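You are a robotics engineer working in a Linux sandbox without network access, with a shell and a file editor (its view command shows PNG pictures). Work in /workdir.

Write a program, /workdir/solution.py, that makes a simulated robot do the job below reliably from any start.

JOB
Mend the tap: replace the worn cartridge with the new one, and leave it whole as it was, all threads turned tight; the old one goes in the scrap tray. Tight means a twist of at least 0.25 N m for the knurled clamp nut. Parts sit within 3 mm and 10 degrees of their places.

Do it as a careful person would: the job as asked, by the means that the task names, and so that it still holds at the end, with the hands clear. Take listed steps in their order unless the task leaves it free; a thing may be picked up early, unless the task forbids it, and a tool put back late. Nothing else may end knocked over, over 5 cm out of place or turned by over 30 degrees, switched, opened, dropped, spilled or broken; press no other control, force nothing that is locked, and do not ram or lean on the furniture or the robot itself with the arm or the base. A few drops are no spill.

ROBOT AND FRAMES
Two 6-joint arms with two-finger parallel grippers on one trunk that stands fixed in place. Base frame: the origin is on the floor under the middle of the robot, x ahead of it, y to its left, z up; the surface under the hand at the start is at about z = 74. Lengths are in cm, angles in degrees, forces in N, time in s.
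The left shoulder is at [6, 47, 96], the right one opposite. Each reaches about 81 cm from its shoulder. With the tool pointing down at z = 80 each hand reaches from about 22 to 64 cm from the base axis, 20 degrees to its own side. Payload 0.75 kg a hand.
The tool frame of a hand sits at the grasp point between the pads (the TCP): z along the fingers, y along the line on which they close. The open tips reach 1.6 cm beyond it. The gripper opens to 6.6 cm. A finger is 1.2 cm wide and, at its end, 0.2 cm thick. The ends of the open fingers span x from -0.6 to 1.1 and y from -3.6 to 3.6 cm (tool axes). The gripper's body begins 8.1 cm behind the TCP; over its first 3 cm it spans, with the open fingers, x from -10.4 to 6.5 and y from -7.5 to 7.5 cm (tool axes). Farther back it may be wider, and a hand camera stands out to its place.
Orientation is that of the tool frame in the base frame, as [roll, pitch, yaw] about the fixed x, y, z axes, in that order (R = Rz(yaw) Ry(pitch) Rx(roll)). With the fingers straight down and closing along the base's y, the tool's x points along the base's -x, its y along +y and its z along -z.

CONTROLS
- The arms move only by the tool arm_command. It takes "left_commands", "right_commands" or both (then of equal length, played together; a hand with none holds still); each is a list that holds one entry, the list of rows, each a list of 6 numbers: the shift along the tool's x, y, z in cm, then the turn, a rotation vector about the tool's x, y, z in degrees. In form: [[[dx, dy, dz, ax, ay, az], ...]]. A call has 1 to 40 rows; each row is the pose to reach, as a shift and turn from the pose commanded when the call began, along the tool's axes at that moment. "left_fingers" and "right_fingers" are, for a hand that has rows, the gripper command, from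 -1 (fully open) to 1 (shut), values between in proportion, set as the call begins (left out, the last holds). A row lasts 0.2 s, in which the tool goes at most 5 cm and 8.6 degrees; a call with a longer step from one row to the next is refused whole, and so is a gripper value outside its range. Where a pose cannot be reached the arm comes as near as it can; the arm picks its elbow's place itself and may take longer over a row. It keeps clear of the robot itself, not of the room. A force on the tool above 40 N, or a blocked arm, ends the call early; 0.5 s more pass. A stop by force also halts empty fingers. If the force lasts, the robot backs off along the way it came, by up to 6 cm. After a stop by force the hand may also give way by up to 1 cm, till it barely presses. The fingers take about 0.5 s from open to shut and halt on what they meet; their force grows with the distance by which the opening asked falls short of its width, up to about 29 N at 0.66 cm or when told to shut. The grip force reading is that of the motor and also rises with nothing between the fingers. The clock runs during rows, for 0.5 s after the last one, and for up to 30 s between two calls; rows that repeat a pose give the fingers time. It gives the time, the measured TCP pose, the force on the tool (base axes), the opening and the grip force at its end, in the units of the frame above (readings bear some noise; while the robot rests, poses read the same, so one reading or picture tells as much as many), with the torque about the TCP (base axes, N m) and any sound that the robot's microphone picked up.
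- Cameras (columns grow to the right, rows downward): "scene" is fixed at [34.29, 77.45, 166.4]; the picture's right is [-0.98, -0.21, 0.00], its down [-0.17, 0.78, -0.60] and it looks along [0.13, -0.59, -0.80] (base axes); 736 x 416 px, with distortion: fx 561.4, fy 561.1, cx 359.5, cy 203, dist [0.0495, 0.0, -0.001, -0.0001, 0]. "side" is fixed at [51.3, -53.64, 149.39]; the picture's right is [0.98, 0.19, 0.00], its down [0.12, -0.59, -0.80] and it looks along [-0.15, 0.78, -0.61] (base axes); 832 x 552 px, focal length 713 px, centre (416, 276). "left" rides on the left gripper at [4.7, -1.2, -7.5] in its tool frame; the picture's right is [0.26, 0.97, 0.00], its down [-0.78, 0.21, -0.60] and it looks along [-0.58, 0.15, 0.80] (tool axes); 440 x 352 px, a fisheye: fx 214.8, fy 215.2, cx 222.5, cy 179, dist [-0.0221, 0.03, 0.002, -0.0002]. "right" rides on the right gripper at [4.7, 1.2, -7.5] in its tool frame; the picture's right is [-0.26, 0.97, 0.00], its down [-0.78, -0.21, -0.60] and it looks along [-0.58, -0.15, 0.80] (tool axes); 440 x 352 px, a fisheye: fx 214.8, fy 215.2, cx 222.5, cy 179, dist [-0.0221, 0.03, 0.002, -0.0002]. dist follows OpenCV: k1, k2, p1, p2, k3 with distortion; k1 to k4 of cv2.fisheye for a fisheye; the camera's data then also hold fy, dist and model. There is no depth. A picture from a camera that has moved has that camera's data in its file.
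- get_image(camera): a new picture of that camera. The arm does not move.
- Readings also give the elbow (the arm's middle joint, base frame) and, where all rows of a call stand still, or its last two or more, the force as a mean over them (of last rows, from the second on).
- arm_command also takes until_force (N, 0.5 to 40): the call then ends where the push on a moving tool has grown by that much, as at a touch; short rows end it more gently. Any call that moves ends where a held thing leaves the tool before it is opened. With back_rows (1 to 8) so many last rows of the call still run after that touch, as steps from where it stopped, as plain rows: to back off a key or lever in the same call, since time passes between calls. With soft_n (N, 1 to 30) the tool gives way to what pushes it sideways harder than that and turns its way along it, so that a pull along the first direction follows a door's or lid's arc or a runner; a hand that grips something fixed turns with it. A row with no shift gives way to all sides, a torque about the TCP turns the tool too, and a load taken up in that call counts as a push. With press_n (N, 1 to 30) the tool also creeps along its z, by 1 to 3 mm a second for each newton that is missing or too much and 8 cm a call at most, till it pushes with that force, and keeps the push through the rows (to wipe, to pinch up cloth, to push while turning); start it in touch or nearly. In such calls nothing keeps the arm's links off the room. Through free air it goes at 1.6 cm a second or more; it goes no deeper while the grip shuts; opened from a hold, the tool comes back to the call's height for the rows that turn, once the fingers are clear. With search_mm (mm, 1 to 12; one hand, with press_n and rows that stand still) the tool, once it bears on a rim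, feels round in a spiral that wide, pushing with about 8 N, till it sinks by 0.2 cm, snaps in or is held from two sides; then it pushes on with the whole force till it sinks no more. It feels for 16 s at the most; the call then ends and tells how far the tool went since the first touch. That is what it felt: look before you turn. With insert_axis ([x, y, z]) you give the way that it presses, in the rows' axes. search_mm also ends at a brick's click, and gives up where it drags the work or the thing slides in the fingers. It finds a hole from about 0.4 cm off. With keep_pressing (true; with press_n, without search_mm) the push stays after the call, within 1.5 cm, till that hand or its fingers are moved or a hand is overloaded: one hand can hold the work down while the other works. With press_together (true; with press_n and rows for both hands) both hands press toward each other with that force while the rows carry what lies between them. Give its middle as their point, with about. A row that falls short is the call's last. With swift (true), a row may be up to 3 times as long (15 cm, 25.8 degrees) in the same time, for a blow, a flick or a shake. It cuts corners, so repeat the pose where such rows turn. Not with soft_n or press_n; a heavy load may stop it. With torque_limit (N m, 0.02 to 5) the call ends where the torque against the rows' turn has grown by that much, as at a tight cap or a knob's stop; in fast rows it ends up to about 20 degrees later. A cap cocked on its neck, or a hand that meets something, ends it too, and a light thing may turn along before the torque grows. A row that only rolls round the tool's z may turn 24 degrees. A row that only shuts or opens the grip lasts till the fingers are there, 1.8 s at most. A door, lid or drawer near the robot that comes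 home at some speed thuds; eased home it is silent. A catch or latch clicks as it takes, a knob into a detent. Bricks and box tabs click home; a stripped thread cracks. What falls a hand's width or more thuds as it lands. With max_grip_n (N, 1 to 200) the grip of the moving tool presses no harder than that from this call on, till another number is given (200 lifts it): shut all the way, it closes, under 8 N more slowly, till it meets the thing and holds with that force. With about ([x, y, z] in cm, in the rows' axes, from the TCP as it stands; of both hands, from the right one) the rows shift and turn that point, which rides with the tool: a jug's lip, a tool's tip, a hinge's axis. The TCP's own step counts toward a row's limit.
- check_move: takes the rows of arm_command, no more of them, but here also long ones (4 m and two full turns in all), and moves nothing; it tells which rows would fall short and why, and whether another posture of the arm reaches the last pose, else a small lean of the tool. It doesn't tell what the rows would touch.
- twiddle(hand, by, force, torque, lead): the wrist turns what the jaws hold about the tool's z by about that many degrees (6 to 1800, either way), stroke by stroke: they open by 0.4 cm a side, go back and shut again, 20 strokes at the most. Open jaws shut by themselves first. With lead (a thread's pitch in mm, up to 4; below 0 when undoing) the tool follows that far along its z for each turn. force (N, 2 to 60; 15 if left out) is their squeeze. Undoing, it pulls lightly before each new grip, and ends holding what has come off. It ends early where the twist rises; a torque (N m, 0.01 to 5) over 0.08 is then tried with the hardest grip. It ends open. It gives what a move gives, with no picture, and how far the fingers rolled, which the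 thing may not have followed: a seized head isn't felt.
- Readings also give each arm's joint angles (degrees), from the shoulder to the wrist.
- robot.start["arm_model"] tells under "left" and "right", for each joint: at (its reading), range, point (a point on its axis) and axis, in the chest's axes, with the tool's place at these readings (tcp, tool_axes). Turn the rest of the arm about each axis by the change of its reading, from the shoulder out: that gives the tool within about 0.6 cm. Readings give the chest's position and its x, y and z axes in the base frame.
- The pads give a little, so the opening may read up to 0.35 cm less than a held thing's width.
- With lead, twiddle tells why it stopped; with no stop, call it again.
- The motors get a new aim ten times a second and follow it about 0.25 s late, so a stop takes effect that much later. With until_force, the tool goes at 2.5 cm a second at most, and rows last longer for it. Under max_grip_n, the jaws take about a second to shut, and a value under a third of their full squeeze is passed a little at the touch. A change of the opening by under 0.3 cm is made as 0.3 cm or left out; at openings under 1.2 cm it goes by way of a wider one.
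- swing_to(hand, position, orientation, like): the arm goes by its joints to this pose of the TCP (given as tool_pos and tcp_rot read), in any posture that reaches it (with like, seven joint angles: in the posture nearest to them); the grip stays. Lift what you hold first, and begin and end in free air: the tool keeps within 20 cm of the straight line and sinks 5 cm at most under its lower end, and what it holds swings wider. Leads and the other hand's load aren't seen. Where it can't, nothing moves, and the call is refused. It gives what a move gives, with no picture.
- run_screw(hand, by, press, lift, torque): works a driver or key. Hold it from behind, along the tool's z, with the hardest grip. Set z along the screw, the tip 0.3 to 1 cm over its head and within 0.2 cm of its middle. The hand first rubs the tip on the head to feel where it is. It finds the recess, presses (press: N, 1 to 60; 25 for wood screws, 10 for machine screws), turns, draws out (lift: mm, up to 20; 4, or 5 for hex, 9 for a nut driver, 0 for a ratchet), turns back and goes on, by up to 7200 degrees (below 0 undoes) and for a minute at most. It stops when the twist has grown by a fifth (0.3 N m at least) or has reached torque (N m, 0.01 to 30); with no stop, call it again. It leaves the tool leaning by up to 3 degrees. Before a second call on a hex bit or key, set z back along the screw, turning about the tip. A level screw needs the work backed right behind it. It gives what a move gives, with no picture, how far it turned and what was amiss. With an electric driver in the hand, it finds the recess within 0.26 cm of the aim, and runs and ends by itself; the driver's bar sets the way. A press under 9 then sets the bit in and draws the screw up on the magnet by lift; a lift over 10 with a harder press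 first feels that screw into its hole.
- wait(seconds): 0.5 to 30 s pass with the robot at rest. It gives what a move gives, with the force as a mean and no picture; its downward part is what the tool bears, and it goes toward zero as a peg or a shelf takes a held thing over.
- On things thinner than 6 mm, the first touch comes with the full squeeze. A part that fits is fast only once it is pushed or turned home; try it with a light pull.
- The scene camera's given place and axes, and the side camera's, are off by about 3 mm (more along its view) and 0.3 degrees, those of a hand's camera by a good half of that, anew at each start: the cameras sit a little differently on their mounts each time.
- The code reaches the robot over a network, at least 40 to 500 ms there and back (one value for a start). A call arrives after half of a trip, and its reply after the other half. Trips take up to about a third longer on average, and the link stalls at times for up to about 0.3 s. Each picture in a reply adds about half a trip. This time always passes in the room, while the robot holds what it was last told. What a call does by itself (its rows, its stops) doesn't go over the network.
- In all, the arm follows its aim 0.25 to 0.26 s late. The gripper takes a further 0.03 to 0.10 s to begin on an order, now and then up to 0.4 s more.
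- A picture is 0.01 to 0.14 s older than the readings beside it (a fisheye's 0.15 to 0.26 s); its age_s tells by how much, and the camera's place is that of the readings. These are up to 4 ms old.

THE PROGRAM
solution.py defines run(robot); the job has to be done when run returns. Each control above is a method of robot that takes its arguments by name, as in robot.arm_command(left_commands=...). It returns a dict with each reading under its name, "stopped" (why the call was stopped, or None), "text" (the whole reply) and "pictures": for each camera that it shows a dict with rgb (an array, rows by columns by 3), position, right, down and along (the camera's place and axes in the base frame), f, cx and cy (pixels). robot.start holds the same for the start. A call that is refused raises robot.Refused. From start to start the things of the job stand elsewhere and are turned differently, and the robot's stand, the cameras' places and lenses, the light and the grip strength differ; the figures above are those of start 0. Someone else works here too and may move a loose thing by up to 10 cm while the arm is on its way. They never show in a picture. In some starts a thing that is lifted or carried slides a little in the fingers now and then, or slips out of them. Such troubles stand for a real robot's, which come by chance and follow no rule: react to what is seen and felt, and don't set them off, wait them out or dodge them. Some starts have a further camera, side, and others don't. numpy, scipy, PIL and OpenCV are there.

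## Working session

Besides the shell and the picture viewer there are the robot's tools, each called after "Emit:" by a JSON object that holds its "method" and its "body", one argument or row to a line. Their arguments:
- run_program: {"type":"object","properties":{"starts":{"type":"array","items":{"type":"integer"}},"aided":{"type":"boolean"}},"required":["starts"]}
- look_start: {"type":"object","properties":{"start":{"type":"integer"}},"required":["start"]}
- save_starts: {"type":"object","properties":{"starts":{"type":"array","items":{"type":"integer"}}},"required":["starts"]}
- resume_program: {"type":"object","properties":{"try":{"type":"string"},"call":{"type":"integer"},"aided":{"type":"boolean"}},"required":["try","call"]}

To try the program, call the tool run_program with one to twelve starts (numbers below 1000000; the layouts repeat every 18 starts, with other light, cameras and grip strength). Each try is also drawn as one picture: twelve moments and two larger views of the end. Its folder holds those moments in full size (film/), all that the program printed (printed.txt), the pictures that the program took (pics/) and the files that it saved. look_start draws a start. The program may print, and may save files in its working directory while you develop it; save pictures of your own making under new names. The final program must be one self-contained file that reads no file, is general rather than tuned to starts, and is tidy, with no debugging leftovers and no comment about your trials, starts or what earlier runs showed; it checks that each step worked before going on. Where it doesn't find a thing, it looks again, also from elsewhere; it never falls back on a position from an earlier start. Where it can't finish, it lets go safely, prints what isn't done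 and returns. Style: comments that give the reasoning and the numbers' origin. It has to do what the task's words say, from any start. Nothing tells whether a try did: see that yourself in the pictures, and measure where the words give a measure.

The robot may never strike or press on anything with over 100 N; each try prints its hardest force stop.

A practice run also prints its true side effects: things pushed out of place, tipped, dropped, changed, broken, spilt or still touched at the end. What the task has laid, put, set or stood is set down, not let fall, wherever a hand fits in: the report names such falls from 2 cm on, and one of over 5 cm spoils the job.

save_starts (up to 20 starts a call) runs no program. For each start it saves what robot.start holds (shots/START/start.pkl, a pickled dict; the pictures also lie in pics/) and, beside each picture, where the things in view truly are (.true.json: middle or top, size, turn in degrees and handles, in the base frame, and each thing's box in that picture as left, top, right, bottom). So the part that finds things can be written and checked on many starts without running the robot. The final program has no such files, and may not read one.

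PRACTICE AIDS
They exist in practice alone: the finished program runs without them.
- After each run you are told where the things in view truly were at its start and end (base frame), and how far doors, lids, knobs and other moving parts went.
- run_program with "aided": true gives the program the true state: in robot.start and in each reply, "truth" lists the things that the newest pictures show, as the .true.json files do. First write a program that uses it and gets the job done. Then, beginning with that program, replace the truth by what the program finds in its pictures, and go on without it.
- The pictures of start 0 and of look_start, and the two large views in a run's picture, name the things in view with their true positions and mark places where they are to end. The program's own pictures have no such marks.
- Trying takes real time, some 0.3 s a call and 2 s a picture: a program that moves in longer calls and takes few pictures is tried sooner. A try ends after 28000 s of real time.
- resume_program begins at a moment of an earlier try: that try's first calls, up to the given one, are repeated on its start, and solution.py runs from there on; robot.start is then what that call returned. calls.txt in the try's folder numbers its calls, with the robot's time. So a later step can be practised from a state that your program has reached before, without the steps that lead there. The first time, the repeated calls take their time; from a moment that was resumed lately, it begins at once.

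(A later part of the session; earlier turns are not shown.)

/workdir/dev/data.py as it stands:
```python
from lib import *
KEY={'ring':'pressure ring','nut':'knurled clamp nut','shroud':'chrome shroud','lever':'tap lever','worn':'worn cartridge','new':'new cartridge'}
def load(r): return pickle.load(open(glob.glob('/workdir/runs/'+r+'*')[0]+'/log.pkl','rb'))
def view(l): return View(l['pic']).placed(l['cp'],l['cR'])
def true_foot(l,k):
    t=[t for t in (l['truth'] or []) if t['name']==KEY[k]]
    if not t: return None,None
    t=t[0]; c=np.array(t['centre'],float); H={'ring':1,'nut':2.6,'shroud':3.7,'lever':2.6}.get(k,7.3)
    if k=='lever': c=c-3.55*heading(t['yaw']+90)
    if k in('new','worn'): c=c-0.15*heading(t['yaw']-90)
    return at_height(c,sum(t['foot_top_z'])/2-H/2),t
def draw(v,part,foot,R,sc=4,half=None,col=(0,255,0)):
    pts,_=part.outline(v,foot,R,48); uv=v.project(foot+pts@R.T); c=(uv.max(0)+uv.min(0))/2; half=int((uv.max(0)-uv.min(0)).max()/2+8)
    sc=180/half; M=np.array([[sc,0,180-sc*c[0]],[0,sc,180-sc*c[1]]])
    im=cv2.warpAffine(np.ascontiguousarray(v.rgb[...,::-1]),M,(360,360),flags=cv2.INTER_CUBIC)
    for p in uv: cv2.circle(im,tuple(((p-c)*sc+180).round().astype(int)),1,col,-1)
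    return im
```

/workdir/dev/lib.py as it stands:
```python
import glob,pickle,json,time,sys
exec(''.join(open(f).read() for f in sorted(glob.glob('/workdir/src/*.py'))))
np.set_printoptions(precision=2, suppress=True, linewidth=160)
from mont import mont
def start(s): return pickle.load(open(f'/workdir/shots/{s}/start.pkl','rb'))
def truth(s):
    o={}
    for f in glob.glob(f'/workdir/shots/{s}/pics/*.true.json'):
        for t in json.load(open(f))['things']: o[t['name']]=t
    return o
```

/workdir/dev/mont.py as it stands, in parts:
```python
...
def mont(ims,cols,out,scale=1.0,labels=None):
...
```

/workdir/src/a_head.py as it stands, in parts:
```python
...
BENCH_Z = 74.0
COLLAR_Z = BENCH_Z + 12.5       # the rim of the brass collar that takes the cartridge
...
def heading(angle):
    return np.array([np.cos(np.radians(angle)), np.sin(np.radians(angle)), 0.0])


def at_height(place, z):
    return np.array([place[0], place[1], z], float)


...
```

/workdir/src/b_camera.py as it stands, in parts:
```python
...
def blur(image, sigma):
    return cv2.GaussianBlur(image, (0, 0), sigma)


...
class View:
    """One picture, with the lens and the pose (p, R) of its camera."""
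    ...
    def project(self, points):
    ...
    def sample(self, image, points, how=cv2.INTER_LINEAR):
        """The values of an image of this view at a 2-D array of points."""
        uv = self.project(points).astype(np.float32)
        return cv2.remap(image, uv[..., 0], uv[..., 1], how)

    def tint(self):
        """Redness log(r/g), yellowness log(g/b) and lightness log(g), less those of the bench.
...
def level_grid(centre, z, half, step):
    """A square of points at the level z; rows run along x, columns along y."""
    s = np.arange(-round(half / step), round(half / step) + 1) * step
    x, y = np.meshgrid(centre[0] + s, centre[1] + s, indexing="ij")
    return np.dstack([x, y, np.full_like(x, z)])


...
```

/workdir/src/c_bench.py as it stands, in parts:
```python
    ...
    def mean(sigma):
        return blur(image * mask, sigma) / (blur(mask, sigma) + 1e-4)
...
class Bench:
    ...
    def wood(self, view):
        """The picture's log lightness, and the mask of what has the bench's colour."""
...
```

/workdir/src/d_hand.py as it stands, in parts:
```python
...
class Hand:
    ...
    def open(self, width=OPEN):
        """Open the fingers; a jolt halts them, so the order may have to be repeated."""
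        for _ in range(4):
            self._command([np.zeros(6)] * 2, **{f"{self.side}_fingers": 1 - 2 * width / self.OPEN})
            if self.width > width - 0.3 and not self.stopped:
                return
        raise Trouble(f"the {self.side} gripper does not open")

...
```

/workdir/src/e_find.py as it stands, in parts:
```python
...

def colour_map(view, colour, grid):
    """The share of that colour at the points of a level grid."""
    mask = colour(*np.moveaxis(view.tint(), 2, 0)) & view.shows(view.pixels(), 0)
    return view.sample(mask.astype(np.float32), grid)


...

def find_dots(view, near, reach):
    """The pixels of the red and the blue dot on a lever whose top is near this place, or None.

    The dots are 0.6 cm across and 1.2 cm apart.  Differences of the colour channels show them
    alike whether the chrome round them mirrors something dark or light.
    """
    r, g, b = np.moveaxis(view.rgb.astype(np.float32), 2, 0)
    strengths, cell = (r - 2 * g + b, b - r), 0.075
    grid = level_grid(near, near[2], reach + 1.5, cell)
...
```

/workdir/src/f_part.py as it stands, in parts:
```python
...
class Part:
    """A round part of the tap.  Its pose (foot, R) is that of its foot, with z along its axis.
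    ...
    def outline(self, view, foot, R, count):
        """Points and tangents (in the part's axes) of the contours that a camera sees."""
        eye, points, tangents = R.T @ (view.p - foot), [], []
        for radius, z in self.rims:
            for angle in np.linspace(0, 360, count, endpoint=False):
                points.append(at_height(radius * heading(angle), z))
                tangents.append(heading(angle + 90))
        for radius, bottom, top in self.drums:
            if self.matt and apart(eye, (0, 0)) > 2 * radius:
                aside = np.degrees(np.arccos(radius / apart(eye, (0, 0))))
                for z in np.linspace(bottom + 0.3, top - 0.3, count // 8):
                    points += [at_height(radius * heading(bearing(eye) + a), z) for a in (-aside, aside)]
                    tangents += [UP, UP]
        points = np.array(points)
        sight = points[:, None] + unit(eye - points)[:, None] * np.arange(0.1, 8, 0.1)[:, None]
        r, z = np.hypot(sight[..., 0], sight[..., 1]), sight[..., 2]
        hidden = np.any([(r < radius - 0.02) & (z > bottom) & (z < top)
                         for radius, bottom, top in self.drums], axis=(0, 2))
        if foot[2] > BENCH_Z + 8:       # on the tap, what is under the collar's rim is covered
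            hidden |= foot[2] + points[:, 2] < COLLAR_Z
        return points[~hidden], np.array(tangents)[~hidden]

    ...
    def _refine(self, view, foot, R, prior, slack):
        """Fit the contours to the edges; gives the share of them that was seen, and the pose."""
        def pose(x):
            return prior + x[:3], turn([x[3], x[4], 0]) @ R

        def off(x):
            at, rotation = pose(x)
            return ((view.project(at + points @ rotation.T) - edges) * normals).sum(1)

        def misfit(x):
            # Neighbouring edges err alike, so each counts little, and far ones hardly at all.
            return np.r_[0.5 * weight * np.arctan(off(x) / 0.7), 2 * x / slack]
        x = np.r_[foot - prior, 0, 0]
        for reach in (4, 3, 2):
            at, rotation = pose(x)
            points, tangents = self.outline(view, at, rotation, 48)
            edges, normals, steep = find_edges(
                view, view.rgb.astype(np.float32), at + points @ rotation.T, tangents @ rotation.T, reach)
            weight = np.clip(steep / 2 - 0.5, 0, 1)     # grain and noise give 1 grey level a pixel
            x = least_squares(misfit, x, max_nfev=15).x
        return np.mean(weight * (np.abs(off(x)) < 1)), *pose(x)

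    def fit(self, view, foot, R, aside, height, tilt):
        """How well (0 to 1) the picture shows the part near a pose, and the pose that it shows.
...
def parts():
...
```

```bash
cd /workdir; python3 - <<'E'
s=open('src/f_part.py').read()
s=s.replace("x = least_squares(misfit, x, max_nfev=15).x","x = x + least_squares(lambda step: misfit(x + step), np.zeros(5), max_nfev=15).x")
s=s.replace("< COLLAR_Z\n","< COLLAR_Z - 0.5\n")
open('src/f_part.py','w').write(s)
E
cd dev; python3 t14.py | grep -v "lug\|notch"; cat > t16.py <<'E'
from data import *
P=parts()
L=load('011')
for rims in ([(2.05,1.4),(1.83,1.4)],[(2.1,1.4),(1.83,1.4)],[(2.1,1.4),(1.78,1.4)],[(2.1,1.4)],[(2.05,1.4)]):
    C=Part('collar',[(2.05,0,1.39)],rims,11.1,1.4); print(rims)
    for i in (34,35,41,42,43,44):
        q,f,R=C.fit(view(L[i]),np.array([49.32,19.8,85.1]),np.eye(3),.3,.3,1); print('   ',i,'%.2f'%q,f,end='')
    print()
T={k:[] for k in P}
for r,off in(('009',[-.45,-.25,0]),('011',[.35,-.25,0]),('018',[.35,-.25,0])):
    for i,l in enumerate(load(r)):
        k=l['tag'].split(' ')[0]
        if r=='018' and i<11: k='new'
        if k not in P: continue
        f,t=true_foot(l,k)
        if f is None or t['tilt']>3: continue
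        v=view(l); rad,z={'ring':(1.5,.85),'nut':(1.8,2.5),'shroud':(1.8,3.7),'lever':(1.4,2.6)}.get(k,(1.4,3.25))
        pts=f+off+np.array([[at_height(rad*heading(a),z) for a in range(0,360,10)]])
        T[k].append(np.median(v.sample(v.tint(),pts)[0],0))
for k in P: print(k,len(T[k]),'min',np.min(T[k],0),'med',np.median(T[k],0),'max',np.max(T[k],0))
E
python3 t16.py
```

```text
011 34 worn over     seat q 0.69 [ 0.   -0.04 -0.39] tilt 0.2/1
011 37 worn up       held q 0.56 [-0.03  0.06  0.23] tilt 1.3/3
011 38 worn hover    held q 0.52 [ 0.5  -0.11 -0.27] tilt 4.6/7
014 4 pulled        held q 0.63 [ 0.11  0.11 -0.76] tilt 3.1/3
017 3 more          held q 0.61 [ 0.22 -0.14  0.02] tilt 1.4/2
018 4 rolled        held q 0.63 [ 0.22 -0.07  0.05] tilt 3.8/3
018 6 rolled        held q 0.58 [ 0.2  -0.07  0.02] tilt 3.4/3
018 7 pressed       held q 0.61 [ 0.27 -0.04  0.13] tilt 3.8/3
42 0.13206444615261886
[(2.05, 1.4), (1.83, 1.4)]
    34 0.54 [49.26 19.78 85.11]    35 0.62 [49.23 19.84 85.21]    41 0.78 [49.27 19.8  84.97]    42 0.74 [49.32 19.82 85.17]    43 0.69 [49.35 19.55 85.16]    44 0.65 [49.16 19.81 85.03]
[(2.1, 1.4), (1.83, 1.4)]
    34 0.53 [49.29 19.7  85.12]    35 0.52 [49.25 19.85 85.07]    41 0.73 [49.26 19.8  84.9 ]    42 0.84 [49.31 19.83 84.99]    43 0.70 [49.33 19.5  85.03]    44 0.64 [49.26 19.82 84.88]
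[(2.1, 1.4), (1.78, 1.4)]
    34 0.43 [49.24 19.73 85.03]    35 0.56 [49.18 19.85 85.05]    41 0.76 [49.27 19.8  84.96]    42 0.80 [49.29 19.82 85.08]    43 0.72 [49.35 19.51 85.1 ]    44 0.71 [49.27 19.83 84.94]
[(2.1, 1.4)]
    34 0.54 [49.39 19.93 85.11]    35 0.66 [49.3  19.87 85.01]    41 0.67 [49.23 19.79 84.98]    42 0.94 [49.32 19.84 85.01]    43 0.56 [49.13 19.85 85.17]    44 0.72 [49.28 19.84 85.02]
[(2.05, 1.4)]
    34 0.85 [49.19 19.79 84.99]    35 0.66 [49.25 19.85 85.15]    41 0.77 [49.25 19.81 85.05]    42 0.92 [49.31 19.82 85.22]    43 0.73 [49.45 19.78 85.1 ]    44 0.58 [49.24 19.82 85.14]
ring 21 min [-0.19 -0.27 -0.3 ] med [-0.17 -0.25  0.14] max [-0.17 -0.23  0.53]
nut 23 min [ 0.    0.38 -0.67] med [ 0.02  0.49 -0.5 ] max [0.04 0.54 0.13]
shroud 19 min [-0.21 -0.3  -1.09] med [-0.2  -0.28 -0.56] max [-0.16 -0.26 -0.12]
lever 20 min [-0.21 -0.29 -1.14] med [-0.2  -0.27 -0.65] max [-0.18 -0.26 -0.39]
worn 6 min [-0.05 -0.15 -0.84] med [-0.03 -0.13 -0.51] max [-0.01 -0.12 -0.41]
new 12 min [-0.66 -0.84 -1.  ] med [-0.64 -0.83 -0.89] max [-0.4  -0.69 -0.43]
```

```bash
cd /workdir; python3 - <<'E'
s=open('src/e_find.py').read()
s=s.replace('''def colour_map(view''','''def is_wood(red, yellow, light):
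    return (np.abs(red) < 0.1) & (np.abs(yellow) < 0.2) & (light > -0.9)


def colour_map(view''')
s=s.replace('''def find_dots(view''','''def find_tray(view, near, reach):
    """The middle of the red tray (12 by 10, 2.5 high) within `reach` of a place, or None.

    The rectangle is sought that holds the most red and the least wood, so it may be partly hidden.
    """
    cell = 0.25
    grid = level_grid(near, BENCH_Z + 1.5, reach + 8, cell)
    votes = (colour_map(view, is_tray, grid) - colour_map(view, is_wood, grid)) * cell ** 2
    square = level_grid((0, 0), 0, 8, cell)
    areas = np.max([cv2.filter2D(votes, -1, np.float32(
        (np.abs(square @ heading(a)) < 6) & (np.abs(square @ heading(a + 90)) < 5)))
        for a in range(0, 180, 6)], axis=0)
    if areas.max() < 55:            # cm2, of 120
        return None
    return at_height(grid[areas > areas.max() - 2].mean(0), BENCH_Z)


def find_blue(view, near, reach):
    """The foot of the blue cartridge within `reach` of a place, or None.

    It is blue from 1 to 4.5 cm over the bench and, unlike the leaflet's print, stands on wood.
    """
    cell = 0.25
    levels = [level_grid(near, BENCH_Z + z, reach + 5, cell) for z in (0, 1.5, 3, 4.5)]
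    blue = np.mean([blur(colour_map(view, is_blue, grid), 0.6 / cell) for grid in levels[1:]], axis=0)
    score = blue * (blur(colour_map(view, is_wood, levels[0]), 3 / cell) > 0.25)
    if score.max() < 0.45:
        return None
    return levels[0][np.unravel_index(score.argmax(), score.shape)]


def find_dots(view''')
open('src/e_find.py','w').write(s)
E
cd dev; cat > t17.py <<'E'
from data import *
for s in range(18):
    T=truth(s); o=[]
    for cam in ('scene','left','right'):
        v=View(start(s)['pictures'][cam]); t0=time.time()
        a=find_tray(v,(48,0),28); b=find_blue(v,(48,0),28)
        tt=T.get('scrap tray') or T.get('mixer scrap'); t=np.array(tt.get('centre',tt.get('top')))
        o.append('%s tray %s blue %s'%(cam[:2],'-' if a is None else (a-t)[:2].round(1),'-' if b is None else (b-T['new cartridge']['centre'])[:2].round(1)))
    print(s,' | '.join(o),'%.1f'%(time.time()-t0))
L=load('011'); ims=[]
for i in (41,42,43,44,45):
    v=view(L[i]); im=np.ascontiguousarray(v.rgb[...,::-1]); im=cv2.resize(im,None,fx=2,fy=2)
    for z,col in ((80,(255,0,0)),(82,(0,255,0)),(84,(0,0,255))):
        for d in (4,8,12,14,16):
            cv2.circle(im,tuple((v.project(np.array([49.32+d,19.83,z]))*2).astype(int)),2,col,-1)
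    ims.append(im)
S=start(14); v=View(S['pictures']['side']); im=np.ascontiguousarray(v.rgb[...,::-1]); im=cv2.resize(im,None,fx=4,fy=4,interpolation=cv2.INTER_CUBIC)
for z,col in ((80,(255,0,0)),(82,(0,255,0)),(84,(0,0,255)),(86,(0,255,255))):
    for d in (0,4,8,12,14,16): cv2.circle(im,tuple((v.project(np.array([49+d,20,z]))*4).astype(int)),2,col,-1)
c=(v.project(np.array([55,20,83]))*4).astype(int)
mont([ims[2],im[c[1]-352:c[1]+352,c[0]-440:c[0]+440]],2,'/workdir/v/a.png',1,['43','side'])
E
python3 t17.py
```

```text
0 sc tray [-0.6 -1. ] blue [-0.9 -0.7] | le tray [-2.1 -2.6] blue [-3.1 -2.7] | ri tray [ 0.5 -0.7] blue [ 0.1 -0.7] 0.2
1 sc tray [0.8 0.3] blue [ 0.5 -0.1] | le tray [1.8 0.5] blue - | ri tray [-2.2  2.4] blue - 0.2
2 sc tray [0.1 0.5] blue [ 0.  -0.2] | le tray [ 1.9 -3.5] blue - | ri tray [-0.4 -2.4] blue [-0.8 -1.7] 0.2
3 sc tray [0.2 1.1] blue [0.  0.7] | le tray [-2.  -3.1] blue - | ri tray [-1.4  1. ] blue [-3.   1.2] 0.2
4 sc tray [-0.5 -0.4] blue [-1.  -0.1] | le tray - blue [-0.7  3.6] | ri tray [-2.7  1.8] blue [-2.7  1.1] 0.2
5 sc tray [0.  0.1] blue [-0.4 -0.4] | le tray - blue - | ri tray [-0.6 -0.9] blue [-1.1 -1.2] 0.2
6 sc tray [ 0.2 -0.3] blue [ 0.2 -0.8] | le tray [ 1.3 -0.4] blue - | ri tray [-2.1  0.2] blue [-3. -0.] 0.2
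7 sc tray [-0.2 -0.3] blue [-0.6 -0.6] | le tray - blue - | ri tray [-3.2  2.4] blue [-3.6  1.7] 0.2
8 sc tray [1.  1.1] blue [0.6 0.1] | le tray - blue - | ri tray [1.1 0.6] blue [0.1 0.1] 0.2
9 sc tray - blue - | le tray - blue - | ri tray [ 3.8 -2. ] blue [ 2.9 -2.4] 0.2
10 sc tray [-0.7  0.8] blue [-1.1  0. ] | le tray [-2.2 -0.3] blue [-2.6  0.3] | ri tray [-0.3 -1.1] blue [-0.4 -1.2] 0.2
11 sc tray [ 0.2 -1.3] blue [-0.3 -0.4] | le tray [0.2 0.6] blue [-0.5  1.8] | ri tray [-0.1  2.2] blue [0.2 1.6] 0.2
12 sc tray [ 0.  -0.6] blue [-0.5  0.2] | le tray [2.  2.2] blue [1.2 2.8] | ri tray [-0.5 -0.6] blue [-0.5 -0.8] 0.2
13 sc tray [ 1.  -0.1] blue [0.6 0.2] | le tray [-3.6 -2. ] blue [-2.9 -0.2] | ri tray [-2.4  1.7] blue [-2.1  1.2] 0.2
14 sc tray - blue [0.  0.3] | le tray - blue [0.5 1.5] | ri tray [-3.5 -1.5] blue [-2.8 -1.2] 0.2
15 sc tray [0.2 0.6] blue [-0.6  0.8] | le tray [-4.5 -2.9] blue [-3.4 -2.8] | ri tray [-1.  -0.8] blue [-1.4 -0.8] 0.2
16 sc tray [0.6 0.1] blue [ 0.  -0.8] | le tray - blue [ 0.8 -0.4] | ri tray [-2.4  0.7] blue [-2.  -0.1] 0.2
17 sc tray [ 0.7 -1.6] blue [ 0.1 -0.1] | le tray - blue [-0.6 -3.4] | ri tray [1.1 1.6] blue [-0.1  0.6] 0.2
```

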